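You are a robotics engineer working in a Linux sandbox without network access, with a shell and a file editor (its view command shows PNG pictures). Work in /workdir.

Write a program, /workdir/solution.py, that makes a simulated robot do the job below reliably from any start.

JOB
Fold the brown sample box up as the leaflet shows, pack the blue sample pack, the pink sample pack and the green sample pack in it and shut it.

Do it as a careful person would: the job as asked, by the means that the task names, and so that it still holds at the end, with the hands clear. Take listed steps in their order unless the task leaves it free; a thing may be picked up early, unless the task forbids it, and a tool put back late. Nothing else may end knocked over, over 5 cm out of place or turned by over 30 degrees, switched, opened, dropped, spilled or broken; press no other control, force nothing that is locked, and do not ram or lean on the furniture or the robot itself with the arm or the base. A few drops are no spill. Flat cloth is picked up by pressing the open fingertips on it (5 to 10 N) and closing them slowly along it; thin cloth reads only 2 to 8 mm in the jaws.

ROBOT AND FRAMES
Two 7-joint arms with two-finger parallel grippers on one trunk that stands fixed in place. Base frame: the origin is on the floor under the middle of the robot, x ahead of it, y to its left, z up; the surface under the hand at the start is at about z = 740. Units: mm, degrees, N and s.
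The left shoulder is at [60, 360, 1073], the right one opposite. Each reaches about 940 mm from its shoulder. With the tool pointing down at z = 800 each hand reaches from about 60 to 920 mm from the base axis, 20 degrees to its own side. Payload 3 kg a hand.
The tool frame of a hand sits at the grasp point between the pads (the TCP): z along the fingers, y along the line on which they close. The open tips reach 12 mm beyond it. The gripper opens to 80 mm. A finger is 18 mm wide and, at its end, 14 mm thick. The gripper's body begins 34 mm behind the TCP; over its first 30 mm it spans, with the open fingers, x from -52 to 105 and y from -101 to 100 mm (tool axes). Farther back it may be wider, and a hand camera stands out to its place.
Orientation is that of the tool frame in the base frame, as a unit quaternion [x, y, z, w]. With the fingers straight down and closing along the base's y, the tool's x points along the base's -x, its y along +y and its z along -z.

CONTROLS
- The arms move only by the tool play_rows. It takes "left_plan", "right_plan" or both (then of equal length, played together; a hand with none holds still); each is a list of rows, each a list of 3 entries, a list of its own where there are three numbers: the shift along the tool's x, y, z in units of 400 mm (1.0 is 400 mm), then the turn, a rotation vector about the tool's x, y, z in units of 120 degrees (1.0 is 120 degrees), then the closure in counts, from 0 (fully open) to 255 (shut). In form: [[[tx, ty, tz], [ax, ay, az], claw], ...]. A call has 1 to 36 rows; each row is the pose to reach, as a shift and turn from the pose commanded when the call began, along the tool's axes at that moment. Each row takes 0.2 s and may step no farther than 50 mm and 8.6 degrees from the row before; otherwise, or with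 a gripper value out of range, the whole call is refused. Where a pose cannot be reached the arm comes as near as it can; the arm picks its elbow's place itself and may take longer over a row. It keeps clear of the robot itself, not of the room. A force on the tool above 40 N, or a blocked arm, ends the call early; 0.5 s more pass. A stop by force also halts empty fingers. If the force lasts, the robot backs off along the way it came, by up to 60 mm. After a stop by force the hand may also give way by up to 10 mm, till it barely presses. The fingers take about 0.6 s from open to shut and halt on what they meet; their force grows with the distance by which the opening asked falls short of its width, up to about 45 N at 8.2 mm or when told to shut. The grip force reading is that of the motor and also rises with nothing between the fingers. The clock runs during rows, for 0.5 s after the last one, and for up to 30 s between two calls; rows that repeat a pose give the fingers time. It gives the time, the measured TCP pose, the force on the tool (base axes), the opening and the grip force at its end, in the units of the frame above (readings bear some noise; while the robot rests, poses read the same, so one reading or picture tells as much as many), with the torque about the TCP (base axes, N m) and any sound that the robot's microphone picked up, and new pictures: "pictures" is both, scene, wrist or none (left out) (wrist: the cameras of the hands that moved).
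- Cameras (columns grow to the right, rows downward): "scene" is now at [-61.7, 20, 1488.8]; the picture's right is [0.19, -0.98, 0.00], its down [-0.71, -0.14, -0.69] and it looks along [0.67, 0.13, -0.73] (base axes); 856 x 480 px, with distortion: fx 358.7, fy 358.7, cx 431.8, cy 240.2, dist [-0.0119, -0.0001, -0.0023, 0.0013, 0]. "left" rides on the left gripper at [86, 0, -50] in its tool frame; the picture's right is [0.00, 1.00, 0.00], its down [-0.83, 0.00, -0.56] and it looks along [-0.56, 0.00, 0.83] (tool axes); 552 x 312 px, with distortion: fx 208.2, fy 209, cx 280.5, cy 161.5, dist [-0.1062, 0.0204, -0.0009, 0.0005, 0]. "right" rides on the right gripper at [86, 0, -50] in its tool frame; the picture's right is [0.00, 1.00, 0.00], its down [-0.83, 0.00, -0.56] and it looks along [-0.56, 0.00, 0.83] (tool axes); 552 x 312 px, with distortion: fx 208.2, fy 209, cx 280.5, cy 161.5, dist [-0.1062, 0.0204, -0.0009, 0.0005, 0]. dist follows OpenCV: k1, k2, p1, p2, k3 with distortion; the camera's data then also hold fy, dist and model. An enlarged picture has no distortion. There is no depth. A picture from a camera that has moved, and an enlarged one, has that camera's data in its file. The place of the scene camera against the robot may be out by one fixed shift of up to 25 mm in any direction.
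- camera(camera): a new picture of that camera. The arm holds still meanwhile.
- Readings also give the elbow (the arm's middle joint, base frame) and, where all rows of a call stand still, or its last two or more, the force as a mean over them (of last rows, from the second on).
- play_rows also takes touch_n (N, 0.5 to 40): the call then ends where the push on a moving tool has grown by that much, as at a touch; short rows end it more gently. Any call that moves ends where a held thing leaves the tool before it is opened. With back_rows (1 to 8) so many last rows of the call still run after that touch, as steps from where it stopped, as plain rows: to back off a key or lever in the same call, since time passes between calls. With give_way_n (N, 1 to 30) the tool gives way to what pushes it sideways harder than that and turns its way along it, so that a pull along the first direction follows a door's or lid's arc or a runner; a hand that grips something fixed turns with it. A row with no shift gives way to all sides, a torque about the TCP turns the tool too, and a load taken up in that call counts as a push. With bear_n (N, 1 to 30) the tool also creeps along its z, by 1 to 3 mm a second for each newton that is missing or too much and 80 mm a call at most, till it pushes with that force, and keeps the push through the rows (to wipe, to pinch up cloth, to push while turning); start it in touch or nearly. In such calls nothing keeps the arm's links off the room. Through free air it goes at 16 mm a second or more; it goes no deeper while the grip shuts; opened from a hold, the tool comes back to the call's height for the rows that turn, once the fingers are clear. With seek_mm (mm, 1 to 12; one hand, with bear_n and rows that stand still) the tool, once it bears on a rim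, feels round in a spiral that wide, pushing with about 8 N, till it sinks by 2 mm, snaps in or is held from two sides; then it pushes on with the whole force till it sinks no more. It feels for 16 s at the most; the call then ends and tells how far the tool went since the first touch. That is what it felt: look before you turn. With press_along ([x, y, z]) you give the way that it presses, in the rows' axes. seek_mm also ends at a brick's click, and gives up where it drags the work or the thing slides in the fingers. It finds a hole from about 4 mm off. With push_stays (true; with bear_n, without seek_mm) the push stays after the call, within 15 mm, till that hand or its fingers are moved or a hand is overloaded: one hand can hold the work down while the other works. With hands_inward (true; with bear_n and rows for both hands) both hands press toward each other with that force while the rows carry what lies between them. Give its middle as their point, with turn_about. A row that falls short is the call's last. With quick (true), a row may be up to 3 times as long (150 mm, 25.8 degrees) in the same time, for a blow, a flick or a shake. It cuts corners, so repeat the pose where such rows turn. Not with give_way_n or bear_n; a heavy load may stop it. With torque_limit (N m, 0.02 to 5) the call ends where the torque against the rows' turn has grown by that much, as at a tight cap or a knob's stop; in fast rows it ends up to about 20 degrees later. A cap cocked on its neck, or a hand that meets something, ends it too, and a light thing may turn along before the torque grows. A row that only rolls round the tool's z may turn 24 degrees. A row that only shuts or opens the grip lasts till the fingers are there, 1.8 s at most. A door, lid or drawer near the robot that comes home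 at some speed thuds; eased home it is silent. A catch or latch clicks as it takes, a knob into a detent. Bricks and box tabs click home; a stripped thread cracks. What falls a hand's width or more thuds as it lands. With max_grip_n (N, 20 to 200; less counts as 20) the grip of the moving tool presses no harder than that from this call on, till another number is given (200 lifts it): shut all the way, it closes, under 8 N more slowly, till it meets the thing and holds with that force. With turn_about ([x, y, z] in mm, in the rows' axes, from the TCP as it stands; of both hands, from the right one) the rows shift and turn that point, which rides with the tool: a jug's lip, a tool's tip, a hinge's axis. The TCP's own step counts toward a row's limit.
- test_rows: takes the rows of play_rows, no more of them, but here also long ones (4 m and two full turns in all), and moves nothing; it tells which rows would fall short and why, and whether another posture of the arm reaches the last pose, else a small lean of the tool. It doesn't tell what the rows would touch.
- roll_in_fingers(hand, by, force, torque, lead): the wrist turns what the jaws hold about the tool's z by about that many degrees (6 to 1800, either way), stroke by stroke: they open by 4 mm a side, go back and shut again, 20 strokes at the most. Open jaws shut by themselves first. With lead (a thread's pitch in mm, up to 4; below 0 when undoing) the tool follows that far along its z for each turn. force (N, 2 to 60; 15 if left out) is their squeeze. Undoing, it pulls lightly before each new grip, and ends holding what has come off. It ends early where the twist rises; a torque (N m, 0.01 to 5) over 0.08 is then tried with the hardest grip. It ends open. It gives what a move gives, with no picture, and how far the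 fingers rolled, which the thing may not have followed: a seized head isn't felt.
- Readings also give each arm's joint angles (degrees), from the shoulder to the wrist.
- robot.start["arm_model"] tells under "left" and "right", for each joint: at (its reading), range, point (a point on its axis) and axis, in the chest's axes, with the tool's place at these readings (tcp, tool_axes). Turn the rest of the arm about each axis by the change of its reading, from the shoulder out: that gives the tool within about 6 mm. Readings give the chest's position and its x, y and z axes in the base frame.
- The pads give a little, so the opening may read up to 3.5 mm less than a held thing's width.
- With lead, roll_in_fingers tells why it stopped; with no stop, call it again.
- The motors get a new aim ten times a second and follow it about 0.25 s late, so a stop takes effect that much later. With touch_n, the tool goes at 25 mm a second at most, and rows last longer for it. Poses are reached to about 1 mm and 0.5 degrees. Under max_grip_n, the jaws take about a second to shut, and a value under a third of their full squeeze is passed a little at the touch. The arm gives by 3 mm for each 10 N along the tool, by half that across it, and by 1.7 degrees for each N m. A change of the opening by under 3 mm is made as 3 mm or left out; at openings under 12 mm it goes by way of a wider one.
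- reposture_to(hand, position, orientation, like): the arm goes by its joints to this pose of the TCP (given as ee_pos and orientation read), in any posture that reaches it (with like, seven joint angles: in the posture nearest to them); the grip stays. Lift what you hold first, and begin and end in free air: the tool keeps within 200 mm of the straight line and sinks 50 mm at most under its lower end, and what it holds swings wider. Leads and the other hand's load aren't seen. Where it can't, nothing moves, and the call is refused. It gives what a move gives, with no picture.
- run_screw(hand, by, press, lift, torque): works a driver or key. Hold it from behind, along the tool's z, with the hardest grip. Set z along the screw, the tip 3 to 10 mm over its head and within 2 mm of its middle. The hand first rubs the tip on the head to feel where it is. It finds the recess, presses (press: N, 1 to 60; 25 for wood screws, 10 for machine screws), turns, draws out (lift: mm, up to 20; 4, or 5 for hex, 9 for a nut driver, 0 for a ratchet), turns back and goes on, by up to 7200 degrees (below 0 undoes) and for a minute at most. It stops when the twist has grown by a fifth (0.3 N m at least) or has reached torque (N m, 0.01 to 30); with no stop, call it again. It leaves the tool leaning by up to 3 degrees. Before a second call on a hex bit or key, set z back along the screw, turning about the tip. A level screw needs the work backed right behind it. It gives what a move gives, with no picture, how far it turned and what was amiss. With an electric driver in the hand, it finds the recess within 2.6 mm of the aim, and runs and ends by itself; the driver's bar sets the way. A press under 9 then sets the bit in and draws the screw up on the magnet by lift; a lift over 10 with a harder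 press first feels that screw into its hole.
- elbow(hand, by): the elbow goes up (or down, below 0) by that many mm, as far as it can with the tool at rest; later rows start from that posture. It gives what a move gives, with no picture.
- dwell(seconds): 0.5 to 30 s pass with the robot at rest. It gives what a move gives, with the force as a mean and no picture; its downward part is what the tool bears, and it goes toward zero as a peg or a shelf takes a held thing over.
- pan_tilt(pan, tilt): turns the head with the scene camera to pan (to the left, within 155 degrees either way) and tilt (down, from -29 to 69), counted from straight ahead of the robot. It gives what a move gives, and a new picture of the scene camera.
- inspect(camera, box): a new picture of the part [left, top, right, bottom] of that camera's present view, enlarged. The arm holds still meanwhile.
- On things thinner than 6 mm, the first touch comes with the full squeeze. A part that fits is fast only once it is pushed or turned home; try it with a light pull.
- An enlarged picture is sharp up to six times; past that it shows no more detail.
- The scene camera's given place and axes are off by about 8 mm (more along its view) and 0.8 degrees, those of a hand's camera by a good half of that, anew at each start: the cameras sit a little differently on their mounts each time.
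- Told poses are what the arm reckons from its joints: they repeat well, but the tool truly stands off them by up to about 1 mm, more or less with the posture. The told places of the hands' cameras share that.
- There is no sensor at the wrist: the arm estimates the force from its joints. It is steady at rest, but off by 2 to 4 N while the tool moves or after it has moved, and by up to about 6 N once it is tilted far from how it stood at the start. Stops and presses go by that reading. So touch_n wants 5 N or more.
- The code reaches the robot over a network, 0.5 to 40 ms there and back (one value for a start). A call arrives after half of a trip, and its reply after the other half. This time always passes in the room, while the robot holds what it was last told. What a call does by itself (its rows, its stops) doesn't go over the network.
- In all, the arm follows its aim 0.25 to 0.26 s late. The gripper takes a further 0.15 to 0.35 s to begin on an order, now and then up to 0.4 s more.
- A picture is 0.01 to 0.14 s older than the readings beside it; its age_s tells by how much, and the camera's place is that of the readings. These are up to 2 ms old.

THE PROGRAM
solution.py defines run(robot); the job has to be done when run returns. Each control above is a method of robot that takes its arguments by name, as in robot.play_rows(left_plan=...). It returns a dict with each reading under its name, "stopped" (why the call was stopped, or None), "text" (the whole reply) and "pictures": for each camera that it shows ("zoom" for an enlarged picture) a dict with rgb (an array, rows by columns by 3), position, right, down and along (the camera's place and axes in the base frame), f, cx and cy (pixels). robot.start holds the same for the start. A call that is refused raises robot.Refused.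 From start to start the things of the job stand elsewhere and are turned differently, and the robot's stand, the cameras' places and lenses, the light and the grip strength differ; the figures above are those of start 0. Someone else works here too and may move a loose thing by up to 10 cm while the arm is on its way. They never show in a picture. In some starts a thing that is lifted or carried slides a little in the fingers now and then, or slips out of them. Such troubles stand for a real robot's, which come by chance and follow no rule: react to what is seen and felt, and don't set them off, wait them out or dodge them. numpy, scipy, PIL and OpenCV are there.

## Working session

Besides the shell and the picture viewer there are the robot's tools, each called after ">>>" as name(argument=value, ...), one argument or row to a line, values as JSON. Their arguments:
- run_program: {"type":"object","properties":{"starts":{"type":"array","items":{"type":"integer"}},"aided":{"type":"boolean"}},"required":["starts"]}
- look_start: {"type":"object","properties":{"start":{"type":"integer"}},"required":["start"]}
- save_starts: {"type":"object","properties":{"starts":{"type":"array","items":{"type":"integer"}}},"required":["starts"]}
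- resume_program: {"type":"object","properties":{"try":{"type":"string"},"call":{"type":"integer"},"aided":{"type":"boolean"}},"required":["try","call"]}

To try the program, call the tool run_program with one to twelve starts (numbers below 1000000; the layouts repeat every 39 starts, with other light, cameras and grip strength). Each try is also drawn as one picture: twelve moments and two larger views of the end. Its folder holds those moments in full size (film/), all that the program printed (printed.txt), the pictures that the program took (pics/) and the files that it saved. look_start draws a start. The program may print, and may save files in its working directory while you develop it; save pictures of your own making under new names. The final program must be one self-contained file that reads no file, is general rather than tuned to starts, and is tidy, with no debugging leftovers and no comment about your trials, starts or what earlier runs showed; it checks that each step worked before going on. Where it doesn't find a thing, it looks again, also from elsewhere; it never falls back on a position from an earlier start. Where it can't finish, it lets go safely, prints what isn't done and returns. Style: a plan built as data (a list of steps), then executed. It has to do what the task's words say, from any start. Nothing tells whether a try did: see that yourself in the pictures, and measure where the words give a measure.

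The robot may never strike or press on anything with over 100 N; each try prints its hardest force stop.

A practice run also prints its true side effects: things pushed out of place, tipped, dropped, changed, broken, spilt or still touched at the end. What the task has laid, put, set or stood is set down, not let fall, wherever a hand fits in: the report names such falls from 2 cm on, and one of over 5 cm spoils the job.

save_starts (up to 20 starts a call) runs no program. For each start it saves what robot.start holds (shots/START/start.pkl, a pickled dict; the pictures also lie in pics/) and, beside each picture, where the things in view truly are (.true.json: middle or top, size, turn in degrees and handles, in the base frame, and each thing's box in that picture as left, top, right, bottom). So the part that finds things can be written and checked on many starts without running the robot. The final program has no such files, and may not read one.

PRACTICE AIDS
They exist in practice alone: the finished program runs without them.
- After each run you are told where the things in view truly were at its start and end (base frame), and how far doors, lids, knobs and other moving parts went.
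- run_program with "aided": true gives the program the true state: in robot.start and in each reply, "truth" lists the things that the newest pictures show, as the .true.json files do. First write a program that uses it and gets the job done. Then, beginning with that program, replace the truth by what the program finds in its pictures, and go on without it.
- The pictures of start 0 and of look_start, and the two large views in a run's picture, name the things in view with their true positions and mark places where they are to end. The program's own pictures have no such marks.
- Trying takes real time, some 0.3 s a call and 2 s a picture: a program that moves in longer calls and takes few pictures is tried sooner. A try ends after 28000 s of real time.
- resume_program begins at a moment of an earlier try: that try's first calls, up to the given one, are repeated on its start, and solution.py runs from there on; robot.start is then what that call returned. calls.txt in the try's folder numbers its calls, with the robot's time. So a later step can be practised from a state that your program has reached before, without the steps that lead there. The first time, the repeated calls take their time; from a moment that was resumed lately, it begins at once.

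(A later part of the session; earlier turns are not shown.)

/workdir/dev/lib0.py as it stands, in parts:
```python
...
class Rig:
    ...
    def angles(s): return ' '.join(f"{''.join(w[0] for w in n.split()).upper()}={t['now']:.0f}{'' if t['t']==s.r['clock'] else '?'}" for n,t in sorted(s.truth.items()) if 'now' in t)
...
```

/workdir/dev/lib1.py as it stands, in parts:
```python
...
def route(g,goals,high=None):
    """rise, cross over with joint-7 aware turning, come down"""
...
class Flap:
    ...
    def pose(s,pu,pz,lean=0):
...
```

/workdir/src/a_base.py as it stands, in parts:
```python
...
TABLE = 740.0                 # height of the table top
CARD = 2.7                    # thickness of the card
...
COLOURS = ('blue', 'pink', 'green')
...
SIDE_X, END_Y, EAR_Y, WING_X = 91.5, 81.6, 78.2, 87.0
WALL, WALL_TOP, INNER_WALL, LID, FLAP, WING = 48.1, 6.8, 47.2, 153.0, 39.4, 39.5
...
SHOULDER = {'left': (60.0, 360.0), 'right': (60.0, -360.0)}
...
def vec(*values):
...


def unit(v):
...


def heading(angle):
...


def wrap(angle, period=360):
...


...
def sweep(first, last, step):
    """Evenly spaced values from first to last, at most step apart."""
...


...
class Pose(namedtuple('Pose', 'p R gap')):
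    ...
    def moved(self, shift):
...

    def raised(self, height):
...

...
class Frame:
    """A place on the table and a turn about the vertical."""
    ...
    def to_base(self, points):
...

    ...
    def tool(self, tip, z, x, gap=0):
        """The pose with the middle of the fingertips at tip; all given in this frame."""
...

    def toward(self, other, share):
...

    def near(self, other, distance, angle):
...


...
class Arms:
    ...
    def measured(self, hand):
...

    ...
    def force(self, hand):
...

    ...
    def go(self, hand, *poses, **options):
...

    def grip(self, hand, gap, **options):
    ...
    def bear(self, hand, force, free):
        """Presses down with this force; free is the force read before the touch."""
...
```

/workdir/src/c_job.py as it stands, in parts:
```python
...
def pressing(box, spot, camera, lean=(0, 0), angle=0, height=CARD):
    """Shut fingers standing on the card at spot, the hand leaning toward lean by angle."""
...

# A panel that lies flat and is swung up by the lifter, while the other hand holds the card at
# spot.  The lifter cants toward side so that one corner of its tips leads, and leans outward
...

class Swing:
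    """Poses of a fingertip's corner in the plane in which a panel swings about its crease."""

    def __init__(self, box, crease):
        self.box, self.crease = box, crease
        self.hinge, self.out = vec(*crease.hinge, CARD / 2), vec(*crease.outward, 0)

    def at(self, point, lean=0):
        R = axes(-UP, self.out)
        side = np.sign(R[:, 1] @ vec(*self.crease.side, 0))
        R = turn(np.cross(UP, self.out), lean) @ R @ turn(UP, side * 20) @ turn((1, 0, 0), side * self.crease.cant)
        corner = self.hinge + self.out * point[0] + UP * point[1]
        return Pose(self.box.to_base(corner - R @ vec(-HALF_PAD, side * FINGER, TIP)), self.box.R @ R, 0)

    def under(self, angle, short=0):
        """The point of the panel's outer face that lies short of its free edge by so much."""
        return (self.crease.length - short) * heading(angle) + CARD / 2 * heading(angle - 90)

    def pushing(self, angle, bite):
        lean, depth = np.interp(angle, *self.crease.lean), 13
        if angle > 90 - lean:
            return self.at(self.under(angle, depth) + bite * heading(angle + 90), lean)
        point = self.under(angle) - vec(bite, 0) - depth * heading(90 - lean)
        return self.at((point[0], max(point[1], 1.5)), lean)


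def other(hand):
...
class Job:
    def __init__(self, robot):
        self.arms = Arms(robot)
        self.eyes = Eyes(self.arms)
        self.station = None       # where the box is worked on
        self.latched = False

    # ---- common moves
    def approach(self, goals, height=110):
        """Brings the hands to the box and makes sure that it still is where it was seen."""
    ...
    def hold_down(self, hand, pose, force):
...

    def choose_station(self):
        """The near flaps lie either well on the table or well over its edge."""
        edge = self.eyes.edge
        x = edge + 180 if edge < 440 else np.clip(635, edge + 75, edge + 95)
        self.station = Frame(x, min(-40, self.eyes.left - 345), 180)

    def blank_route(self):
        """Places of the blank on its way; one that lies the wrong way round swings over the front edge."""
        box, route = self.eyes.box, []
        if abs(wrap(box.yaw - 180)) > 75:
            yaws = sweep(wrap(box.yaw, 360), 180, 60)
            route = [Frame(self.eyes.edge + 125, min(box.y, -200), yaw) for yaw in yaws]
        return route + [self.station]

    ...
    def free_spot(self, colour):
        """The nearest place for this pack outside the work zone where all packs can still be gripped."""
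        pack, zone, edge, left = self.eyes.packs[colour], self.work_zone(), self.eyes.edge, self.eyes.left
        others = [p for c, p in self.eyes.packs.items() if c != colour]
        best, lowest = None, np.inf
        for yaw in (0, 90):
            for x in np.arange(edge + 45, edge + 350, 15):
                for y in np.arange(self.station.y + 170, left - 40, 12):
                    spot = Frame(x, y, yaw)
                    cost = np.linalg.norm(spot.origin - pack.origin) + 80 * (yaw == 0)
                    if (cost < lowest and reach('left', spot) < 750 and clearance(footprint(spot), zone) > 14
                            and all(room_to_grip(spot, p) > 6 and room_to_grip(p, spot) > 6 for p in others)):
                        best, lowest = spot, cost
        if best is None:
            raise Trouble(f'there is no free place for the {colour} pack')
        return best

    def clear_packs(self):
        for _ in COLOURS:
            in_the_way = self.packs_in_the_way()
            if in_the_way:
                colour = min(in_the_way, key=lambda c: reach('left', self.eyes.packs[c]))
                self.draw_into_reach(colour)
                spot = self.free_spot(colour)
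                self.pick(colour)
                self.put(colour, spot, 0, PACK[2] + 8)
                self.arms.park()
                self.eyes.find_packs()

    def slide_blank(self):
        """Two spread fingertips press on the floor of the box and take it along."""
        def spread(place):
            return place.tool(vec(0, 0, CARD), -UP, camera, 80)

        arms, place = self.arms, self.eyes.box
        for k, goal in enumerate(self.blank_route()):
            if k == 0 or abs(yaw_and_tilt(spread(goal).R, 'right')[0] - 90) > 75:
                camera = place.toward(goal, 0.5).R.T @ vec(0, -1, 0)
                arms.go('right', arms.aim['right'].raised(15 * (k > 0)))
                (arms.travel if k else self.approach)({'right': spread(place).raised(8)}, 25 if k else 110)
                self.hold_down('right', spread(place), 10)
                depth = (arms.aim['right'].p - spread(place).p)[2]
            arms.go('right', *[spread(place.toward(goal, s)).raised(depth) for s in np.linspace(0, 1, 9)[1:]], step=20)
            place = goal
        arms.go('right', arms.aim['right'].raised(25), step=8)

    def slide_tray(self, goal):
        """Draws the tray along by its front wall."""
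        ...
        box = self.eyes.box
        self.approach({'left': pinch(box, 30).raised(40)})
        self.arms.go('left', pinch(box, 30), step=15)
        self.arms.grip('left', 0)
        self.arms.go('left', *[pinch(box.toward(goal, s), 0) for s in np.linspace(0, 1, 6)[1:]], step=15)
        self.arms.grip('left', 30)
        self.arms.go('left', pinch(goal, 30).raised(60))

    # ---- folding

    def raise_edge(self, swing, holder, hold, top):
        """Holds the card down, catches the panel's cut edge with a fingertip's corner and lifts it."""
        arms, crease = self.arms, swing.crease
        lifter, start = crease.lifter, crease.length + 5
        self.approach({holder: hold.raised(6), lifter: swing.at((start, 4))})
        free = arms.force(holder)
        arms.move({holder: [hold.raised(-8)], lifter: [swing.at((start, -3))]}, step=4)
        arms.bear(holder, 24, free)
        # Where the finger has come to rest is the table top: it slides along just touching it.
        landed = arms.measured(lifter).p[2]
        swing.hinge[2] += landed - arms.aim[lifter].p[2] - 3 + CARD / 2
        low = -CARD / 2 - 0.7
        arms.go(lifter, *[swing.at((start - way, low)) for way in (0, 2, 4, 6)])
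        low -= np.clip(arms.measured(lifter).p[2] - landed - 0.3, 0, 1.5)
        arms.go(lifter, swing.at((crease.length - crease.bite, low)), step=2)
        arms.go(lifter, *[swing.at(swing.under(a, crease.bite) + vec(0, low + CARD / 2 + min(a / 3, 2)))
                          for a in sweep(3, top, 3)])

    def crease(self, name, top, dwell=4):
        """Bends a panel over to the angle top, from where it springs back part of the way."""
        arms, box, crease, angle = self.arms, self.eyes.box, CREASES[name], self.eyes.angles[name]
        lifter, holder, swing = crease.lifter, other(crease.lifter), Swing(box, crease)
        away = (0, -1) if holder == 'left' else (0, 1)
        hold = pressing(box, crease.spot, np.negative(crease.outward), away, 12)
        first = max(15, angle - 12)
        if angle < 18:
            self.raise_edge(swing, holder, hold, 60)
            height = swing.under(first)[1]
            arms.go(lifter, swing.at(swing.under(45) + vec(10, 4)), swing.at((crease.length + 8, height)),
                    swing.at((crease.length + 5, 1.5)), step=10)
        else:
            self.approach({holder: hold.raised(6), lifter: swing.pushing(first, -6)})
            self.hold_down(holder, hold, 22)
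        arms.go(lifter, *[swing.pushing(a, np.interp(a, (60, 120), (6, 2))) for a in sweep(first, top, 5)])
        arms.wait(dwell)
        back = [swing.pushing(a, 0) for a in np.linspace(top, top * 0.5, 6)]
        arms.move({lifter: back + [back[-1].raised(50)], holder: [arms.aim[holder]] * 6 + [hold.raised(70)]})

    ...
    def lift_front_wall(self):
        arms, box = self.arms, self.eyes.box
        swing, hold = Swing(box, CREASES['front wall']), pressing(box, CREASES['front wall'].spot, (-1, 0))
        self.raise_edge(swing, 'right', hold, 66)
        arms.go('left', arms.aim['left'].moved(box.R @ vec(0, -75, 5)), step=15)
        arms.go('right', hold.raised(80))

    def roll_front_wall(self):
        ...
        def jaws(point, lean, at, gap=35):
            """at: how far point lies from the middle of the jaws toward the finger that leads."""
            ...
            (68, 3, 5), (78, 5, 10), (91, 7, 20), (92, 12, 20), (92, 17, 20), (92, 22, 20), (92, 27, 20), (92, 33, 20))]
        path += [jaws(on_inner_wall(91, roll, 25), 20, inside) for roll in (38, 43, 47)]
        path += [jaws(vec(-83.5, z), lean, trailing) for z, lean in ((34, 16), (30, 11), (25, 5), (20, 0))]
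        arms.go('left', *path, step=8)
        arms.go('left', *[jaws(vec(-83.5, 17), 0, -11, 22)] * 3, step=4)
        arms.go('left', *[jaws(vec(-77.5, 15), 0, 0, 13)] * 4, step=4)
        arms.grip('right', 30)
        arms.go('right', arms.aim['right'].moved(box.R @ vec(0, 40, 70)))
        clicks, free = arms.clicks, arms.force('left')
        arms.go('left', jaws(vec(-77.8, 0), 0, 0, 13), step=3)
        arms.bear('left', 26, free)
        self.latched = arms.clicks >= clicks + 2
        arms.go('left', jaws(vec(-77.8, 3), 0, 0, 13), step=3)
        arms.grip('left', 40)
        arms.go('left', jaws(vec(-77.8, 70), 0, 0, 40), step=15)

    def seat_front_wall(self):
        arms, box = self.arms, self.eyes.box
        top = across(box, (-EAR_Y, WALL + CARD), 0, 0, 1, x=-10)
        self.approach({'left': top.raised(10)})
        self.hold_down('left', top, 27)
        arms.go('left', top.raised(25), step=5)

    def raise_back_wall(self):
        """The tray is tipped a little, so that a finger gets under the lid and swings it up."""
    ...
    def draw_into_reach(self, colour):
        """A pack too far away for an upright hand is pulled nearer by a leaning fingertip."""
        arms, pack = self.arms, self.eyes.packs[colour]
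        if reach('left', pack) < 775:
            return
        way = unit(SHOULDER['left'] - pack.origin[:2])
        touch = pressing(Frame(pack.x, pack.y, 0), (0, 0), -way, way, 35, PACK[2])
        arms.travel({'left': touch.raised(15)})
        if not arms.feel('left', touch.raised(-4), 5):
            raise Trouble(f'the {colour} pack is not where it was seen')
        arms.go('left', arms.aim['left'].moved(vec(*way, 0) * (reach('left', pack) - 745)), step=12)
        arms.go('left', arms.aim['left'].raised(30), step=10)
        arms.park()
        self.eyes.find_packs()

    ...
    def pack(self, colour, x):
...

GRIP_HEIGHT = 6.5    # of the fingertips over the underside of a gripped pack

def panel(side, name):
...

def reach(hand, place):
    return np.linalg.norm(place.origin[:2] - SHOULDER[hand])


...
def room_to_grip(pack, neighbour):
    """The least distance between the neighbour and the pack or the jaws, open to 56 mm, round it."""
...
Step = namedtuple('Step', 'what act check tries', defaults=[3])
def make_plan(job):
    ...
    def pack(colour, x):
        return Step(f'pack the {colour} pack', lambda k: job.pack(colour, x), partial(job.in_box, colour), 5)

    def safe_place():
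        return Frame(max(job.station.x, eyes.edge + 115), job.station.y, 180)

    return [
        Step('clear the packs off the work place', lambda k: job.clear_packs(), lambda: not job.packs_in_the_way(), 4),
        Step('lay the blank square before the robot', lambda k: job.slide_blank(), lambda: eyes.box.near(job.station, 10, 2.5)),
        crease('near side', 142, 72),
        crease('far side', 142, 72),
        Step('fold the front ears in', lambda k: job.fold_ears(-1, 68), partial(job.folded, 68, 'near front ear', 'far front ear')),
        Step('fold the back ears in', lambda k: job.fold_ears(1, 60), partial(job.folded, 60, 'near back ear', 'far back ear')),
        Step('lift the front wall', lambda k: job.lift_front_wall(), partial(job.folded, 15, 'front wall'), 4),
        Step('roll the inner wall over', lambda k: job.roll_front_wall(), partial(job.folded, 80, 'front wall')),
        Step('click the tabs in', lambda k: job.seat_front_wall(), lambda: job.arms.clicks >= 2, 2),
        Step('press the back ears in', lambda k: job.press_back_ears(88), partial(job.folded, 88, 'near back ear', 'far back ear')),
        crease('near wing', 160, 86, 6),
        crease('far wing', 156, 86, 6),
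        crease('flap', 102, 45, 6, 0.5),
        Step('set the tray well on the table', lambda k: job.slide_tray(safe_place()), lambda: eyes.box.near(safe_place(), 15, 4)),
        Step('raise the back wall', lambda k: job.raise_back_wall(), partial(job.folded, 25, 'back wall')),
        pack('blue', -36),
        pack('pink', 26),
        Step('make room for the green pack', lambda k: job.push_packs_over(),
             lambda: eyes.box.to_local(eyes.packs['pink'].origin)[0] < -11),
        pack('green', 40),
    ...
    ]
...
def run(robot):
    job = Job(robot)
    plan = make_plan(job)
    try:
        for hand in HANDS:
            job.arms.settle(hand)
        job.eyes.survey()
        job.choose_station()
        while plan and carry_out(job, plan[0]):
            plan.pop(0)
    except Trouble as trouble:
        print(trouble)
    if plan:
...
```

```bash
cd /workdir; python3 - <<'E'
s=open('src/c_job.py').read()
a=s.index("# A panel that lies flat and is swung up"); b=s.index("class Swing")
s=s[:a]+'''# A panel that is swung up by the lifter while the other hand holds the card down at spot, leaning
# away by slant.  The lifter cants toward side so that one corner of its tips leads, and leans
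# outward as the panel rises (lean: angles of the panel, leans at them).
Crease = namedtuple('Crease', 'lifter hinge outward length side cant bite lean spot away slant')
NEAR_LEAN, FAR_LEAN = ((40, 90), (0, 20)), ((70, 130), (0, 12))
LEFTWARD, RIGHTWARD = (0, -1), (0, 1)
CREASES = {
    'near wing': Crease('left', (WING_X, 188), (1, 0), WING, LEFTWARD, 12, 7, NEAR_LEAN, (-45, 265), RIGHTWARD, 12),
    'far wing': Crease('right', (-WING_X, 250), (-1, 0), WING, RIGHTWARD, 12, 7, FAR_LEAN, (35, 170), LEFTWARD, 12),
    'flap': Crease('right', (0, END_Y + WALL + LID), (0, 1), FLAP, (1, 0), 0, 7, ((40, 90), (0, 15)),
                   (0, 170), LEFTWARD, 12),
    'front wall': Crease('left', (0, -END_Y), (0, -1), WALL + WALL_TOP + INNER_WALL, (1, 0), 12, 8, NEAR_LEAN,
                         (0, 35), RIGHTWARD, 0),
}


def facing_side(box):
    return 1 if box.R[0, 0] < 0 else -1


def side_crease(box, side):
    """How a side wall is raised where the blank lies, with each hand keeping to its own side."""
    facing, outward = side == facing_side(box), box.R[:, 0] * side
    lifter = 'left' if outward[1] > (-0.05 if facing else 0.05) else 'right'
    left = np.sign(box.R[1, 1])
    own = left if lifter == 'left' else -left
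    shift = left * np.clip(reach('left', box.origin) - 700, 0, 35)
    spot = (-35 * side, shift - 20 * own)
    slant = np.clip((reach(other(lifter), box.to_base((*spot, 0))) - 735) / 2.8, 12, 30)
    return Crease(lifter, (side * SIDE_X, shift + 20 * own), (side, 0), WALL, (0, own), 12, 8,
                  NEAR_LEAN if facing else FAR_LEAN, spot, (0, -own), slant)


def holding(box, crease):
    camera = np.negative(crease.outward) if crease.slant else (-1, 0)
    return pressing(box, crease.spot, camera, crease.away, crease.slant)


def within_reach(hand, pose):
    """Goes by the wrist, which stands about 205 mm behind the TCP."""
    return reach(hand, pose.p - pose.R[:, 2] * 205) < 770


'''+s[b:]
a=s.index("    def choose_station"); b=s.index("    def blank_route")
s=s[:a]+'''    def choose_station(self):
        edge = self.eyes.edge
        self.station = Frame(np.clip(570, edge + 80, edge + 190), min(-40, self.eyes.left - 345), 180)

'''+s[b:]
s=s.replace("yaws = sweep(wrap(box.yaw, 360), 180, 60)","yaws = sweep(wrap(box.yaw), 180, 90)")
a=s.index("    def slide_blank"); b=s.index("    # ---- folding")
s=s[:a]+'''    def first_side_in_reach(self):
        box = self.eyes.box
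        crease = side_crease(box, facing_side(box))
        return (within_reach(other(crease.lifter), holding(box, crease))
                and within_reach(crease.lifter, Swing(box, crease).at((crease.length, 0)))
                and within_reach(crease.lifter, Swing(box, crease).pushing(142, 2)))

    def drag_blank(self):
        """Shut fingers press lightly on the flat blank and take it along, though not all the way."""
        arms, box = self.arms, self.eyes.box
        way = unit(vec(max(self.station.x, self.eyes.edge + 150), self.station.y, TABLE) - box.origin)
        start = pressing(Frame(*(box.origin - way * 25)[:2], 0), (0, 0), RIGHT_OF_ROBOT)
        self.approach({'right': start.raised(8)})
        self.hold_down('right', start, 5)
        arms.go('right', arms.aim['right'].moved(way * 105), step=3, bear_n=5)
        arms.go('right', start.moved(way * 105).raised(25), step=8)

    def slide_box(self, route):
        """Takes the box by a raised side wall and slides it along the route."""
        def pinch(place, gap):
            wall = vec(side * heading(angle)[0], 0, heading(angle)[1])
            return place.tool(vec(side * SIDE_X, 0, CARD / 2) + wall * 26, -wall, vec(0, camera, 0), gap)

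        arms, place = self.arms, self.eyes.box
        side = max((1, -1), key=lambda s: self.eyes.angles[panel(s, 'side')] + 10 * s)
        angle, camera = self.eyes.angles[panel(side, 'side')], 0
        for goal in route:
            best = np.sign(place.toward(goal, 0.5).R[:2, 1] @ RIGHT_OF_ROBOT)
            if best != camera:
                if camera:
                    arms.grip('right', 30)
                    arms.go('right', arms.aim['right'].raised(40))
                come = arms.travel if camera else self.approach
                camera = best
                come({'right': pinch(place, 30).raised(40)}, 80)
                arms.go('right', pinch(place, 30), step=15)
                arms.grip('right', 0)
            arms.go('right', *[pinch(place.toward(goal, s), 0).raised(1) for s in np.linspace(0, 1, 15)[1:]], step=15)
            place = goal
        arms.grip('right', 30)
        arms.go('right', arms.aim['right'].raised(50))

'''+s[b:]
s=s.replace('''        # Where the finger has come to rest is the table top: it slides along just touching it.
        landed = arms.measured(lifter).p[2]
        swing.hinge[2] += landed - arms.aim[lifter].p[2] - 3 + CARD / 2
        low = -CARD / 2 - 0.7
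''','''        # The finger has come to rest on the table, unless it is over the edge: it slides along just touching.
        level = arms.measured(lifter).p[2] - arms.aim[lifter].p[2] - 4 + CARD / 2
        swing.hinge[2] += level if level > -1 else 1.5
        landed, low = swing.at((start, -CARD / 2)).p[2], -CARD / 2 - 0.7
''').replace("swing.at((start, -3))","swing.at((start, -4))")
s=s.replace('''        arms, box, crease, angle = self.arms, self.eyes.box, CREASES[name], self.eyes.angles[name]
        lifter, holder, swing = crease.lifter, other(crease.lifter), Swing(box, crease)
        away = (0, -1) if holder == 'left' else (0, 1)
        hold = pressing(box, crease.spot, np.negative(crease.outward), away, 12)
''','''        arms, box, angle = self.arms, self.eyes.box, self.eyes.angles[name]
        crease = CREASES.get(name) or side_crease(box, 1 if name == 'near side' else -1)
        lifter, holder, swing, hold = crease.lifter, other(crease.lifter), Swing(box, crease), holding(box, crease)
''')
s=s.replace('''        swing, hold = Swing(box, CREASES['front wall']), pressing(box, CREASES['front wall'].spot, (-1, 0))
''','''        swing, hold = Swing(box, CREASES['front wall']), holding(box, CREASES['front wall'])
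''')
s=s.replace('''def reach(hand, place):
    return np.linalg.norm(place.origin[:2] - SHOULDER[hand])''','''def reach(hand, point):
    return np.linalg.norm(point[:2] - SHOULDER[hand])''')
s=s.replace("reach('left', spot)","reach('left', spot.origin)").replace("reach('left', self.eyes.packs[c])","reach('left', self.eyes.packs[c].origin)").replace("reach('left', pack)","reach('left', pack.origin)")
s=s.replace("GRIP_HEIGHT = 6.5 ","RIGHT_OF_ROBOT = (0, -1)\nGRIP_HEIGHT = 6.5 ")
s=s.replace('''        Step('lay the blank square before the robot', lambda k: job.slide_blank(), lambda: eyes.box.near(job.station, 10, 2.5)),
        crease('near side', 142, 72),
        crease('far side', 142, 72),
''','''        Step('bring the blank within reach', lambda k: job.drag_blank(), job.first_side_in_reach, 6),
        crease(panel(facing_side(eyes.box), 'side'), 142, 72),
        Step('lay the blank square', lambda k: job.slide_box(job.blank_route()), lambda: eyes.box.near(job.station, 10, 2.5)),
        crease(panel(-facing_side(eyes.box), 'side'), 142, 72),
''')
s=s.replace("job.slide_tray(safe_place())","job.slide_box([safe_place()])")
s=s.replace('''    plan = make_plan(job)
    try:''','''    plan = []
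    try:''').replace('''        job.choose_station()
''','''        job.choose_station()
        plan = make_plan(job)
''')
open('src/c_job.py','w').write(s)
E
./mk b_truth "VERBOSE=('pack','inner wall','lift the front')"
cat > feas.py <<'E'
exec(open('src/a_base.py').read()); exec(open('src/c_job.py').read())
import json,glob
for s in range(39):
    th={}
    for f in glob.glob(f'shots/{s}/pics/*.true.json'):
        for t in json.load(open(f))['things']: th[t['name']]=t
    b=th['brown sample box']; box=Frame(*b['centre'][:2],b['yaw']); c=side_crease(box,facing_side(box))
    w=lambda h,p:reach(h,p.p-p.R[:,2]*205)
    r=[w(other(c.lifter),holding(box,c)),w(c.lifter,Swing(box,c).at((48,0))),w(c.lifter,Swing(box,c).pushing(142,2))]
    P=[Frame(*th[k+' sample pack']['centre'][:2],th[k+' sample pack']['yaw']) for k in COLOURS]
    print(s,c.lifter[0],round(c.slant),np.round(r).astype(int),'FAR' if max(r)>770 else '',round(min(room_to_grip(a,b) for a in P for b in P if a is not b)),end=' | ' if s%3<2 else '\n')
E
python3 feas.py
```

```text
0 l 12 [615 497 499]  83 | 1 l 12 [710 723 725]  22 | 2 l 12 [643 558 560]  57
3 l 12 [602 669 671]  50 | 4 l 12 [625 570 573]  70 | 5 r 12 [693 543 545]  30
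6 r 30 [723 419 421]  15 | 7 r 12 [741 412 414]  76 | 8 r 30 [786 442 445] FAR 58
9 l 12 [595 483 485]  45 | 10 l 12 [635 487 489]  20 | 11 r 12 [726 495 497]  54
12 r 14 [741 480 482]  38 | 13 r 12 [654 447 450]  37 | 14 r 24 [731 478 480]  27
15 l 12 [502 569 571]  15 | 16 r 12 [614 442 445]  54 | 17 l 12 [676 618 620]  18
18 r 12 [671 448 451]  77 | 19 l 12 [653 559 562]  8 | 20 r 30 [807 536 538] FAR 38
21 r 30 [796 513 515] FAR 37 | 22 r 30 [812 476 479] FAR 60 | 23 l 12 [575 650 653]  48
24 r 12 [635 414 416]  1 | 25 l 12 [558 628 630]  32 | 26 l 12 [533 598 601]  75
27 l 12 [606 736 738]  24 | 28 r 12 [681 403 405]  30 | 29 l 12 [557 549 551]  20
30 l 12 [567 564 567]  34 | 31 r 12 [696 492 495]  48 | 32 r 30 [816 495 497] FAR 47
33 l 12 [555 489 491]  63 | 34 r 17 [750 531 533]  40 | 35 l 12 [674 600 602]  86
36 l 12 [670 706 708]  40 | 37 r 22 [744 395 397]  50 | 38 l 12 [632 641 643]  24
```

>>> run_program(
  starts=[30],
  aided=true,
)

```text
start 30: the program ran to its end; ended at 304 s after 185 calls; force stops 0; side effects: sample box front is still touched; sample box inner is still touched; sample box flap is still touched; picture: runs/058_start30/film.png
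truly, at the start (base frame, mm): brown sample box middle [572.0, -144.0, 741.0], turned 167.0 degrees; blue sample pack middle [436.0, 266.0, 749.0], turned 95.0 degrees; brown sample box inside top [572.0, -146.0, 743.0], turned 167.0 degrees; pink sample pack middle [534.0, 167.0, 749.0], turned -6.0 degrees; green sample pack middle [673.0, 184.0, 749.0], turned -93.0 degrees; brown sample box right side middle [459.0, -119.0, 741.0], turned to 0.0 degrees (shut 90.0, open 0.0); brown sample box back wall middle [549.0, -248.0, 741.0], turned to -0.0 degrees (shut 90.0, open 0.0); brown sample box right back ear middle [436.0, -221.0, 741.0], turned to 0.0 degrees (shut 90.0, open 0.0); brown sample box front wall middle [596.0, -41.0, 741.0], turned to -0.0 degrees (shut 90.0, open 0.0); brown sample box right front ear middle [483.0, -14.0, 741.0], turned to -0.0 degrees (shut 90.0, open 0.0); brown sample box left side middle [685.0, -170.0, 741.0], turned to 0.0 degrees (shut 90.0, open 0.0); brown sample box wall top middle [602.0, -15.0, 741.0], turned to -0.0 degrees (shut 90.0, open 0.0); brown sample box left back ear middle [662.0, -273.0, 741.0], turned to 0.0 degrees (shut 90.0, open 0.0); brown sample box lid middle [527.0, -346.0, 741.0], turned to 0.0 degrees (shut 90.0, open 0.0); brown sample box right lid wing middle [423.0, -325.0, 741.0], turned to 0.0 degrees (shut 90.0, open 0.0); brown sample box inner wall middle [608.0, 12.0, 741.0], turned to 0.0 degrees (shut 90.0, open 0.0)
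truly, at the end (base frame, mm): brown sample box middle [395.0, 489.0, 884.0], turned 107.0 degrees; blue sample pack middle [436.0, 266.0, 749.0], turned 95.0 degrees; pink sample pack middle [537.0, 239.0, 749.0], turned 90.0 degrees; green sample pack middle [683.0, 189.0, 749.0], turned -90.0 degrees; brown sample box left front ear middle [483.0, 472.0, 937.0], turned to 89.4 degrees (shut 90.0, open 0.0); brown sample box inner wall middle [455.0, 523.0, 908.0], turned to 99.6 degrees (shut 90.0, open 0.0); brown sample box wall top middle [467.0, 537.0, 923.0], turned to 51.4 degrees (shut 90.0, open 0.0); brown sample box front wall middle [472.0, 523.0, 901.0], turned to 88.5 degrees (shut 90.0, open 0.0); brown sample box left side middle [415.0, 427.0, 954.0], turned to 86.3 degrees (shut 90.0, open 0.0); brown sample box right front ear middle [452.0, 575.0, 868.0], turned to 89.4 degrees (shut 90.0, open 0.0); brown sample box right side middle [370.0, 577.0, 854.0], turned to 86.3 degrees (shut 90.0, open 0.0); brown sample box left back ear middle [328.0, 428.0, 945.0], turned to 79.3 degrees (shut 90.0, open 0.0); brown sample box back wall middle [293.0, 462.0, 888.0], turned to -0.3 degrees (shut 90.0, open 0.0); brown sample box right back ear middle [296.0, 535.0, 873.0], turned to 78.9 degrees (shut 90.0, open 0.0); brown sample box lid middle [224.0, 413.0, 845.0], turned to -45.5 degrees (shut 90.0, open 0.0); brown sample box left lid wing middle [247.0, 326.0, 901.0], turned to 0.1 degrees (shut 90.0, open 0.0)
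truly, parts that move: brown sample box right side turns from 90 (shut) to 0 (open) degrees: 0 at the start, 0 to 136.4 on the way, 86.3 at the end; brown sample box back wall turns from 90 (shut) to 0 (open) degrees: -0 at the start, -12.7 to 11.4 on the way, -0.3 at the end; brown sample box right back ear turns from 90 (shut) to 0 (open) degrees: 0 at the start, -3.9 to 137.4 on the way, 78.9 at the end; brown sample box front wall turns from 90 (shut) to 0 (open) degrees: -0 at the start, -0.3 to 90.6 on the way, 88.5 at the end; brown sample box right front ear turns from 90 (shut) to 0 (open) degrees: -0 at the start, -4 to 137.8 on the way, 89.4 at the end; brown sample box left side turns from 90 (shut) to 0 (open) degrees: 0 at the start, 0 to 136.1 on the way, 86.3 at the end; brown sample box wall top turns from 90 (shut) to 0 (open) degrees: -0 at the start, -0.4 to 70.8 on the way, 51.4 at the end; brown sample box left back ear turns from 90 (shut) to 0 (open) degrees: 0 at the start, -3.3 to 138.3 on the way, 79.3 at the end
click the tabs in: the box has been moved
click the tabs in: the box has been moved
Not done: click the tabs in; press the back ears in; fold the near wing up; fold the far wing up; fold the flap up; set the tray well on the table; raise the back wall; pack the blue pack; pack the pink pack; make room for the green pack; pack the green pack; shut the lid
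```

```bash
cd /workdir; ./L
```

```text
== /workdir/runs/058_start30
edge 340 left 452 station 530 -40 box(572,-144,167)   b(225,-369,9,-72) p(107,-294,9,7) g(-25,-342,9,-80)
6 t10 clear the packs off the work place 
      7 L[107.6 -294.3 88.3] f[0.6 -0.9 0.8] w60 box(572,-144,167) 
      10 L[107.0 -294.2 35.9] f[-1.8 -0.4 -1.4] w63 box(572,-144,167) 
      11 L[107.2 -294.2 17.6] f[-1.3 -0.2 -0.5] w63 box(572,-144,167) 
      12 L[107.4 -294.4 17.9] f[-1.0 -0.6 -0.2] w40 box(572,-144,167) 
      13 L[121.7 -363.5 44.3] f[-0.3 2.2 0.3] w40 box(572,-144,167) 
      16 L[121.6 -363.6 44.1] f[-0.2 2.3 -0.1] w40 box(572,-144,167) 
      17 L[121.7 -362.8 17.7] f[-0.0 0.6 -0.1] w40 box(572,-144,167) 
      18 L[121.8 -363.2 17.7] f[0.4 0.1 -0.5] w46 box(572,-144,167) 
      19 L[122.2 -363.7 43.3] f[1.2 -0.2 0.3] w46 box(572,-144,167) 
      20 L[121.9 -363.1 87.8] f[0.3 0.2 0.3] w46 box(572,-144,167) 
      21 L[244.6 -604.5 189.9] f[-1.3 1.2 -1.9] w46 box(572,-144,167) 
      24 L[-24.4 -341.5 88.3] f[0.9 1.6 -0.8] w60 box(572,-144,167) 
      27 L[-24.2 -342.8 36.1] f[0.5 1.1 -0.7] w63 box(572,-144,167) 
      28 L[-24.4 -342.1 18.3] f[0.7 1.7 -1.1] w63 box(572,-144,167) 
      29 L[-24.4 -342.1 18.0] f[0.8 1.7 -1.1] w40 box(572,-144,167) 
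      30 L[-34.7 -350.5 44.4] f[1.1 -0.7 -0.3] w40 box(572,-144,167) 
      33 L[-34.8 -350.6 44.3] f[1.0 -0.6 -0.4] w40 box(572,-144,167) 
      34 L[-35.2 -350.3 17.9] f[1.5 1.0 2.9] w40 box(572,-144,167) 
      35 L[-35.4 -350.1 16.0] f[0.8 -0.1 -0.4] w46 box(572,-144,167) 
      36 L[-35.1 -350.9 41.2] f[1.8 1.0 -1.2] w46 box(572,-144,167) 
      37 L[-35.1 -350.9 86.2] f[0.9 0.0 -0.8] w46 box(572,-144,167) 
      38 L[244.4 -604.6 190.1] f[1.8 0.3 -0.7] w46 box(572,-144,167) 
    ok box(572,-144,167)   b(225,-369,9,-72) p(120,-365,9,-77) g(-33,-349,9,-77) 
    ok box(572,-144,167)   
41 t51 fold the near side up 
    ok box(574,-145,167) NS78  
57 t85 lay the blank square 
    ok box(530,-40,180) NS78  
68 t100 fold the far side up 
    ok box(529,-42,179) NS78 FS78  
84 t135 fold the front ears in 
    ok box(529,-42,179) NS78 FS78 NFE80 FFE80  
107 t181 fold the back ears in 
    ok box(529,-42,179) NS79 FS79 NFE80 FFE80 NBE80 FBE80  
131 t228 lift the front wall 
      132 L[-7.8 -201.3 19.7] f[0.7 1.0 -0.7] w0 R[-0.2 34.8 20.0] f[0.2 1.1 1.3] w0 box(529,-42,179) NS79 FS79 NFE80 FFE80 NBE80 FBE80
      135 L[-7.6 -200.5 14.4] f[1.5 -0.1 5.6] w0 R[-0.0 35.2 15.1] f[4.6 6.8 23.6] w0 box(529,-42,179) NS79 FS79 NFE80 FFE80 NBE80 FBE80
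      136 R[-0.0 35.1 15.1] f[4.4 6.6 23.9] w0 box(529,-42,179) NS79 FS79 NFE80 FFE80 NBE80 FBE80
      137 L[-7.5 -195.4 14.6] f[0.5 -1.8 2.5] w0 box(529,-42,179) NS79 FS79 NFE80 FFE80 NBE80 FBE80
      138 L[-7.5 -192.9 14.4] f[4.4 -13.4 6.1] w0 box(530,-42,179) NS79 FS79 NFE80 FFE80 NBE80 FBE80
      139 L[-7.7 -134.1 104.0] f[-1.5 -2.9 3.9] w0 box(530,-42,179) NS79 FS78 NFE80 FFE80 NBE80 FBE80 FW52 WT14 IW13
      140 L[-7.7 -207.9 107.7] f[0.6 -0.2 -0.3] w0 box(530,-42,179) NS79 FS78 NFE80 FFE80 NBE80 FBE80 FW21
      141 R[-0.0 35.6 93.9] f[-0.8 1.8 -0.1] w0 box(530,-42,179) NS79 FS78 NFE80 FFE80 NBE80 FBE80 FW21
      142 L[68.3 -540.8 189.8] f[-0.4 -0.3 -0.7] w0 R[51.6 458.7 190.3] f[0.2 1.7 0.4] w0 box(530,-42,179) NS79 FS78 NFE80 FFE80 NBE80 FBE80 FW21
    ok box(530,-42,179) NS79 FS78 NFE80 FFE80 NBE80 FBE80 FW21  
144 t248 roll the inner wall over 
      145 L[-45.1 -222.3 86.2] f[0.2 0.6 -0.2] w35 R[94.3 53.4 76.8] f[0.5 0.6 -0.4] w30 box(530,-42,179) NS79 FS78 NFE80 FFE80 NBE80 FBE80 FW21
      148 L[-45.5 -222.4 37.1] f[1.2 1.9 2.7] w35 R[93.6 52.8 36.9] f[-0.1 1.1 -2.0] w30 box(530,-42,179) NS79 FS78 NFE80 FFE80 NBE80 FBE80 FW21
      149 R[93.3 52.7 37.3] f[-0.4 0.4 -1.5] w3 box(531,-43,179) NS86 FS78 NFE80 FFE80 NBE80 FBE80 FW21
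      150 R[93.4 52.7 37.3] f[0.4 1.5 6.7] w3 box(531,-43,179) NS86 FS78 NFE80 FFE80 NBE80 FBE80 FW21
      151 L[-46.3 -67.9 48.4] f[-0.1 0.1 5.5] w35 box(532,-44,178) NS86 FS87 NFE95 FFE94 NBE80 FBE80 FW91 WT63 IW56
      152 L[-45.5 -64.3 33.2] f[-0.1 1.0 4.8] w35 box(532,-44,178) NS86 FS87 NFE89 FFE89 NBE80 FBE80 FW88 WT63 IW79
      153 L[-44.8 -71.5 29.5] f[2.8 1.2 4.2] w23 box(530,-42,179) NS87 FS87 NFE90 FFE90 NBE80 FBE80 FW89 WT62 IW97
      154 L[-44.3 -76.6 27.7] f[3.3 4.8 1.6] w14 box(530,-42,179) NS88 FS88 NFE90 FFE90 NBE80 FBE80 FW90 WT64 IW108
      155 R[92.9 51.6 37.1] f[1.0 1.0 -1.4] w30 box(531,-41,179) NS88 FS88 NFE90 FFE90 NBE80 FBE80 FW90 WT64 IW109
      156 R[94.6 93.1 103.1] f[-2.0 0.6 -2.5] w30 box(531,-40,179) NS88 FS88 NFE90 FFE90 NBE80 FBE80 FW90 WT64 IW109
      157 L[-46.0 -77.2 19.0] f[2.5 -1.9 13.9] w14 box(531,-41,179) NS88 FS88 NFE90 FFE90 NBE79 FBE80 FW90 WT66 IW107
      158 L[-46.1 -76.9 18.5] f[5.6 -2.8 23.8] w15 box(531,-41,179) NS88 FS88 NFE90 FFE90 NBE79 FBE80 FW90 WT71 IW103
      159 L[-46.1 -76.9 18.5] f[6.5 -3.6 26.1] w15 box(531,-41,179) NS88 FS88 NFE90 FFE90 NBE79 FBE80 FW90 WT71 IW103
      160 L[-46.1 -77.0 18.6] f[0.9 0.7 7.9] w14 box(531,-41,179) NS88 FS88 NFE90 FFE90 NBE79 FBE80 FW90 WT71 IW103
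      161 L[-46.7 -76.6 19.8] f[-0.1 1.8 2.3] w40 box(531,-35,179) NS87 FS87 NFE89 FFE89 NBE79 FBE80 FW88 WT59 IW91
      162 L[-45.4 -77.4 82.1] f[0.7 0.2 -2.4] w42 box(531,-27,180,t4) NS86 FS86 NFE89 FFE89 NBE79 FBE80 FW86 WT49 IW87
      163 L[69.1 -541.3 190.3] f[-1.1 0.4 2.0] w40 R[51.9 458.6 190.3] f[0.5 1.1 -1.7] w30 box(402,459,140,t15) NS88 FS88 NFE90 FFE90 NBE79 FBE79 FW90 WT59 IW114 BW3 L3
    ok box(402,459,140,t15) NS88 FS88 NFE90 FFE90 NBE79 FBE79 FW90 WT59 IW114 BW3 L3  
165 t283 click the tabs in 
   ! 166 stopped in row 1 (left hand): the held thing left the tool; the commanded pose is now the measured one
   TROUBLE the box has been moved
176 t296 click the tabs in #2 <- box(396,486,110,t25) NS88 FS88 NFE91 FFE91 NBE79 FBE79 FW90 WT59 IW108 BW-12 L-26
   TROUBLE the box has been moved
    FAILED box(395,489,107,t33) NS86 FS86 NFE89 FFE89 NBE79 FBE79 FW88 WT51 IW100 L-46  
end 185
```

```bash
cd /workdir; python3 - <<'E'
s=open('src/c_job.py').read()
a=s.index("        arms.grip('right', 30)\n        arms.go('right', arms.aim['right'].moved(box.R @ vec(0, 40, 70)))"); b=s.index("    def seat_front_wall")
s=s[:a]+'''        clicks, free = arms.clicks, arms.force('left')
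        arms.go('left', jaws(vec(-77.8, 0), 0, 0, 13), step=3)
        for _ in range(4):
            arms.bear('left', 27, free)
            arms.grip('left', 0, max_grip_n=20)
            arms.bear('left', 30, free)
            arms.grip('left', 15)
            if arms.clicks >= clicks + 2:
                break
        arms.go('left', jaws(vec(-77.8, 3), 0, 0, 15), step=3)
        arms.grip('left', 40, max_grip_n=200)
        arms.go('left', jaws(vec(-77.8, 70), 0, 0, 40), step=15)
        arms.grip('right', 30)
        arms.go('right', arms.aim['right'].moved(box.R @ vec(0, 40, 70)))

'''+s[b:]
s=s.replace("        self.latched = False\n","")
open('src/c_job.py','w').write(s)
E
./mk b_truth "VERBOSE=('pack','inner wall'); FROM=['roll the inner']"; sed -n 140,146p runs/058*/calls.txt | cut -c1-150
```

```text
140 243.4 s play_rows
141 244.3 s play_rows
142 248.2 s play_rows
143 248.3 s camera
144 248.3 s inspect
145 252.2 s play_rows
146 252.3 s camera
```

>>> resume_program(
  try="058_start30",
  call=144,
  aided=true,
)

```text
start 30: the program crashed; ended at 251 s after 6 calls; force stops 0; side effects: none; picture: runs/059_start30/film.png
truly, at the start (base frame, mm): brown sample box middle [572.0, -144.0, 741.0], turned 167.0 degrees; blue sample pack middle [436.0, 266.0, 749.0], turned 95.0 degrees; brown sample box inside top [572.0, -146.0, 743.0], turned 167.0 degrees; pink sample pack middle [534.0, 167.0, 749.0], turned -6.0 degrees; green sample pack middle [673.0, 184.0, 749.0], turned -93.0 degrees; brown sample box right side middle [459.0, -119.0, 741.0], turned to 0.0 degrees (shut 90.0, open 0.0); brown sample box back wall middle [549.0, -248.0, 741.0], turned to -0.0 degrees (shut 90.0, open 0.0); brown sample box right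 back ear middle [436.0, -221.0, 741.0], turned to 0.0 degrees (shut 90.0, open 0.0); brown sample box front wall middle [596.0, -41.0, 741.0], turned to -0.0 degrees (shut 90.0, open 0.0); brown sample box right front ear middle [483.0, -14.0, 741.0], turned to -0.0 degrees (shut 90.0, open 0.0); brown sample box left side middle [685.0, -170.0, 741.0], turned to 0.0 degrees (shut 90.0, open 0.0); brown sample box wall top middle [602.0, -15.0, 741.0], turned to -0.0 degrees (shut 90.0, open 0.0); brown sample box left back ear middle [662.0, -273.0, 741.0], turned to 0.0 degrees (shut 90.0, open 0.0); brown sample box lid middle [527.0, -346.0, 741.0], turned to 0.0 degrees (shut 90.0, open 0.0); brown sample box right lid wing middle [423.0, -325.0, 741.0], turned to 0.0 degrees (shut 90.0, open 0.0); brown sample box inner wall middle [608.0, 12.0, 741.0], turned to 0.0 degrees (shut 90.0, open 0.0)
truly, at the end (base frame, mm): brown sample box middle [530.0, -42.0, 741.0], turned 179.0 degrees; blue sample pack middle [436.0, 266.0, 749.0], turned 95.0 degrees; brown sample box inside top [530.0, -44.0, 743.0], turned 179.0 degrees; pink sample pack middle [537.0, 239.0, 749.0], turned 90.0 degrees; green sample pack middle [683.0, 189.0, 749.0], turned -90.0 degrees; brown sample box lid flap middle [524.0, -344.0, 742.0], turned to 0.1 degrees (shut 90.0, open 0.0); brown sample box right lid wing middle [420.0, -250.0, 742.0], turned to 0.1 degrees (shut 90.0, open 0.0); brown sample box lid middle [526.0, -248.0, 742.0], turned to -0.1 degrees (shut 90.0, open 0.0); brown sample box left lid wing middle [631.0, -253.0, 742.0], turned to 0.2 degrees (shut 90.0, open 0.0); brown sample box back wall middle [528.0, -148.0, 742.0], turned to 0.1 degrees (shut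 90.0, open 0.0); brown sample box right back ear middle [458.0, -124.0, 770.0], turned to 79.6 degrees (shut 90.0, open 0.0); brown sample box inner wall middle [532.0, 113.0, 770.0], turned to 0.3 degrees (shut 90.0, open 0.0); brown sample box left back ear middle [598.0, -126.0, 770.0], turned to 79.9 degrees (shut 90.0, open 0.0)
truly, parts that move: brown sample box right side turns from 90 (shut) to 0 (open) degrees: 0 at the start, 0 to 136.4 on the way, 78.6 at the end; brown sample box back wall turns from 90 (shut) to 0 (open) degrees: -0 at the start, -0.4 to 0.2 on the way, 0.1 at the end; brown sample box right back ear turns from 90 (shut) to 0 (open) degrees: 0 at the start, -3.9 to 137.4 on the way, 79.6 at the end; brown sample box front wall turns from 90 (shut) to 0 (open) degrees: -0 at the start, -0.3 to 52.4 on the way, 21 at the end; brown sample box right front ear turns from 90 (shut) to 0 (open) degrees: -0 at the start, -4 to 137.8 on the way, 79.8 at the end; brown sample box left side turns from 90 (shut) to 0 (open) degrees: 0 at the start, 0 to 136.1 on the way, 78.5 at the end; brown sample box wall top turns from 90 (shut) to 0 (open) degrees: -0 at the start, -0.4 to 14.1 on the way, 0.1 at the end; brown sample box left back ear turns from 90 (shut) to 0 (open) degrees: 0 at the start, -3.3 to 138.3 on the way, 79.9 at the end
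Traceback (most recent call last):
  File "solution.py", line 1015, in run
    try: _run(robot)
         ~~~~^^^^^^^
  File "solution.py", line 943, in run
    while plan and carry_out(job, plan[0]):
                   ~~~~~~~~~^^^^^^^^^^^^^^
  File "solution.py", line 1005, in carry_out
    ok=_carry(job,step._replace(act=a))
  File "solution.py", line 922, in carry_out
    if step.check():
       ~~~~~~~~~~^^
  File "solution.py", line 835, in folded
    return all(self.eyes.angles[name] >= least for name in names)
  File "solution.py", line 835, in <genexpr>
    return all(self.eyes.angles[name] >= least for name in names)
               ~~~~~~~~~~~~~~~~^^^^^^
KeyError: 'front wall'
```

```bash
cd /workdir; ./L | sed -E 's/NS8. FS8. //; s/NFE.. FFE.. //' | cut -c1-170
```

```text
== /workdir/runs/059_start30
edge 340 left 452 station 530 -40 box(530,-42,179) NBE80 FBE80  b(99,-306,9,-84) p(-2,-281,9,-89) g(-149,-234,9,-89)
Traceback (most recent call last):
  File "solution.py", line 1015, in run
    try: _run(robot)
         ~~~~^^^^^^^
  File "solution.py", line 943, in run
    while plan and carry_out(job, plan[0]):
                   ~~~~~~~~~^^^^^^^^^^^^^^
  File "solution.py", line 1005, in carry_out
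    ok=_carry(job,step._replace(act=a))
  File "solution.py", line 922, in carry_out
    if step.check():
       ~~~~~~~~~~^^
  File "solution.py", line 835, in folded
    return all(self.eyes.angles[name] >= least for name in names)
  File "solution.py", line 835, in <genexpr>
    return all(self.eyes.angles[name] >= least for name in names)
               ~~~~~~~~~~~~~~~~^^^^^^
KeyError: 'front wall'
```

```bash
cd /workdir; python3 - <<'E'
import pickle,glob
for f in sorted(glob.glob('runs/059*/p*.pkl'))+sorted(glob.glob('runs/058*/p*.pkl'))[-12:-6]:
    d=pickle.load(open(f,'rb')); print(f,d['control'],[n.replace('brown sample box ','') for n,t in d['truth'].items() if t.get('n')==d['n']])
E
ls -la --time-style=full-iso runs/058*/p*.pkl | awk '{print $7,$9}' | cut -c1-8,19- | sed 's/runs.058_start30.//' | tr '\n' ' '; ls -la --time-style=full-iso runs/058*/ | grep -v pkl
```

```text
runs/059_start30/p0003.pkl pan_tilt ['brown sample box', 'blue sample pack', 'inside', 'pink sample pack', 'green sample pack', 'lid flap', 'right lid wing', 'lid', 'left lid wing', 'back wall', 'right back ear', 'inner wall', 'left back ear']
runs/059_start30/p0004.pkl camera ['brown sample box', 'blue sample pack', 'inside', 'pink sample pack', 'green sample pack', 'lid flap', 'right lid wing', 'lid', 'left lid wing', 'back wall', 'right back ear', 'inner wall', 'left back ear']
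runs/059_start30/p0005.pkl camera ['brown sample box', 'blue sample pack', 'inside', 'pink sample pack', 'green sample pack', 'lid flap', 'right lid wing', 'lid', 'left lid wing', 'back wall', 'right back ear', 'inner wall', 'left back ear']
runs/059_start30/p0006.pkl inspect ['brown sample box', 'blue sample pack', 'inside', 'pink sample pack', 'green sample pack', 'lid flap', 'right lid wing', 'lid', 'left lid wing', 'back wall', 'right back ear', 'inner wall', 'left back ear']
runs/058_start30/p0146.pkl camera ['brown sample box', 'blue sample pack', 'inside', 'pink sample pack', 'green sample pack', 'right side', 'back wall', 'right back ear', 'front wall', 'right front ear', 'wall top', 'left back ear', 'lid', 'right lid wing', 'inner wall', 'left front ear']
runs/058_start30/p0147.pkl inspect ['brown sample box', 'blue sample pack', 'inside', 'pink sample pack', 'green sample pack', 'right side', 'back wall', 'right back ear', 'front wall', 'right front ear', 'wall top', 'left back ear', 'lid', 'right lid wing', 'inner wall', 'left front ear']
runs/058_start30/p0164.pkl camera ['brown sample box', 'blue sample pack', 'inside', 'pink sample pack', 'green sample pack', 'right side', 'back wall', 'right back ear', 'front wall', 'right front ear', 'left side', 'wall top', 'left back ear', 'lid', 'inner wall', 'left front ear']
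runs/058_start30/p0165.pkl inspect ['brown sample box', 'blue sample pack', 'inside', 'pink sample pack', 'green sample pack', 'right side', 'back wall', 'right back ear', 'front wall', 'right front ear', 'left side', 'wall top', 'left back ear', 'lid', 'inner wall', 'left front ear']
runs/058_start30/p0168.pkl camera ['brown sample box', 'blue sample pack', 'inside', 'pink sample pack', 'green sample pack', 'right side', 'back wall', 'right back ear', 'front wall', 'right front ear', 'left side', 'wall top', 'left back ear', 'lid', 'inner wall', 'left front ear']
runs/058_start30/p0169.pkl inspect ['brown sample box', 'blue sample pack', 'inside', 'pink sample pack', 'green sample pack', 'right side', 'back wall', 'right back ear', 'front wall', 'right front ear', 'left side', 'wall top', 'left back ear', 'lid', 'inner wall', 'left front ear']
01:51:13 p0003.pkl 01:51:14 p0004.pkl 01:51:15 p0005.pkl 01:51:16 p0006.pkl 01:51:22 p0008.pkl 01:51:23 p0009.pkl 01:51:33 p0014.pkl 01:51:34 p0015.pkl 01:51:45 p0023.pkl 01:51:48 p0025.pkl 01:51:49 p0026.pkl 01:51:55 p0031.pkl 01:51:56 p0032.pkl 01:52:05 p0039.pkl 01:52:06 p0040.pkl 01:52:07 p0041.pkl 01:52:11 p0043.pkl 01:52:12 p0044.pkl 01:52:48 p0056.pkl 01:52:49 p0057.pkl 01:52:53 p0059.pkl 01:52:54 p0060.pkl 01:53:11 p0067.pkl 01:53:12 p0068.pkl 01:53:18 p0070.pkl 01:53:19 p0071.pkl 01:53:59 p0083.pkl 01:54:00 p0084.pkl 01:54:03 p0086.pkl 01:54:04 p0087.pkl 01:55:11 p0106.pkl 01:55:11 p0107.pkl 01:55:14 p0109.pkl 01:55:15 p0110.pkl 01:56:26 p0130.pkl 01:56:27 p0131.pkl 01:56:31 p0133.pkl 01:56:32 p0134.pkl 01:56:52 p0143.pkl 01:56:53 p0144.pkl 01:56:57 p0146.pkl 01:56:58 p0147.pkl 01:57:47 p0164.pkl 01:57:48 p0165.pkl 01:57:55 p0168.pkl 01:57:56 p0169.pkl 01:58:06 p0175.pkl 01:58:07 p0176.pkl 01:58:12 p0178.pkl 01:58:12 p0179.pkl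 01:58:20 p0184.pkl 01:58:21 p0185.pkl total 29600
drwxr-xr-x  4 agent agent    4096 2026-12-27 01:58:45.730917362 +0000 .
drwxr-xr-x 59 agent agent    4096 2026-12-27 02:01:43.534923861 +0000 ..
-rw-r--r--  1 agent agent    3755 1970-01-01 00:00:00.000000000 +0000 calls.txt
drwxr-xr-x  2 agent agent    4096 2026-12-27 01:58:45.710917362 +0000 film
-rw-r--r--  1 agent agent 1562195 1970-01-01 00:00:00.000000000 +0000 film.png
-rw-r--r--  1 agent agent    5895 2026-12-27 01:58:21.768783234 +0000 log.txt
drwxr-xr-x  2 agent agent    4096 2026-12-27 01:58:21.740239246 +0000 pics
-rw-r--r--  1 agent agent     357 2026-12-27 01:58:21.768783234 +0000 printed.txt
-rw-r--r--  1 agent agent   48711 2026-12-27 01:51:00.014843405 +0000 solution.py
```

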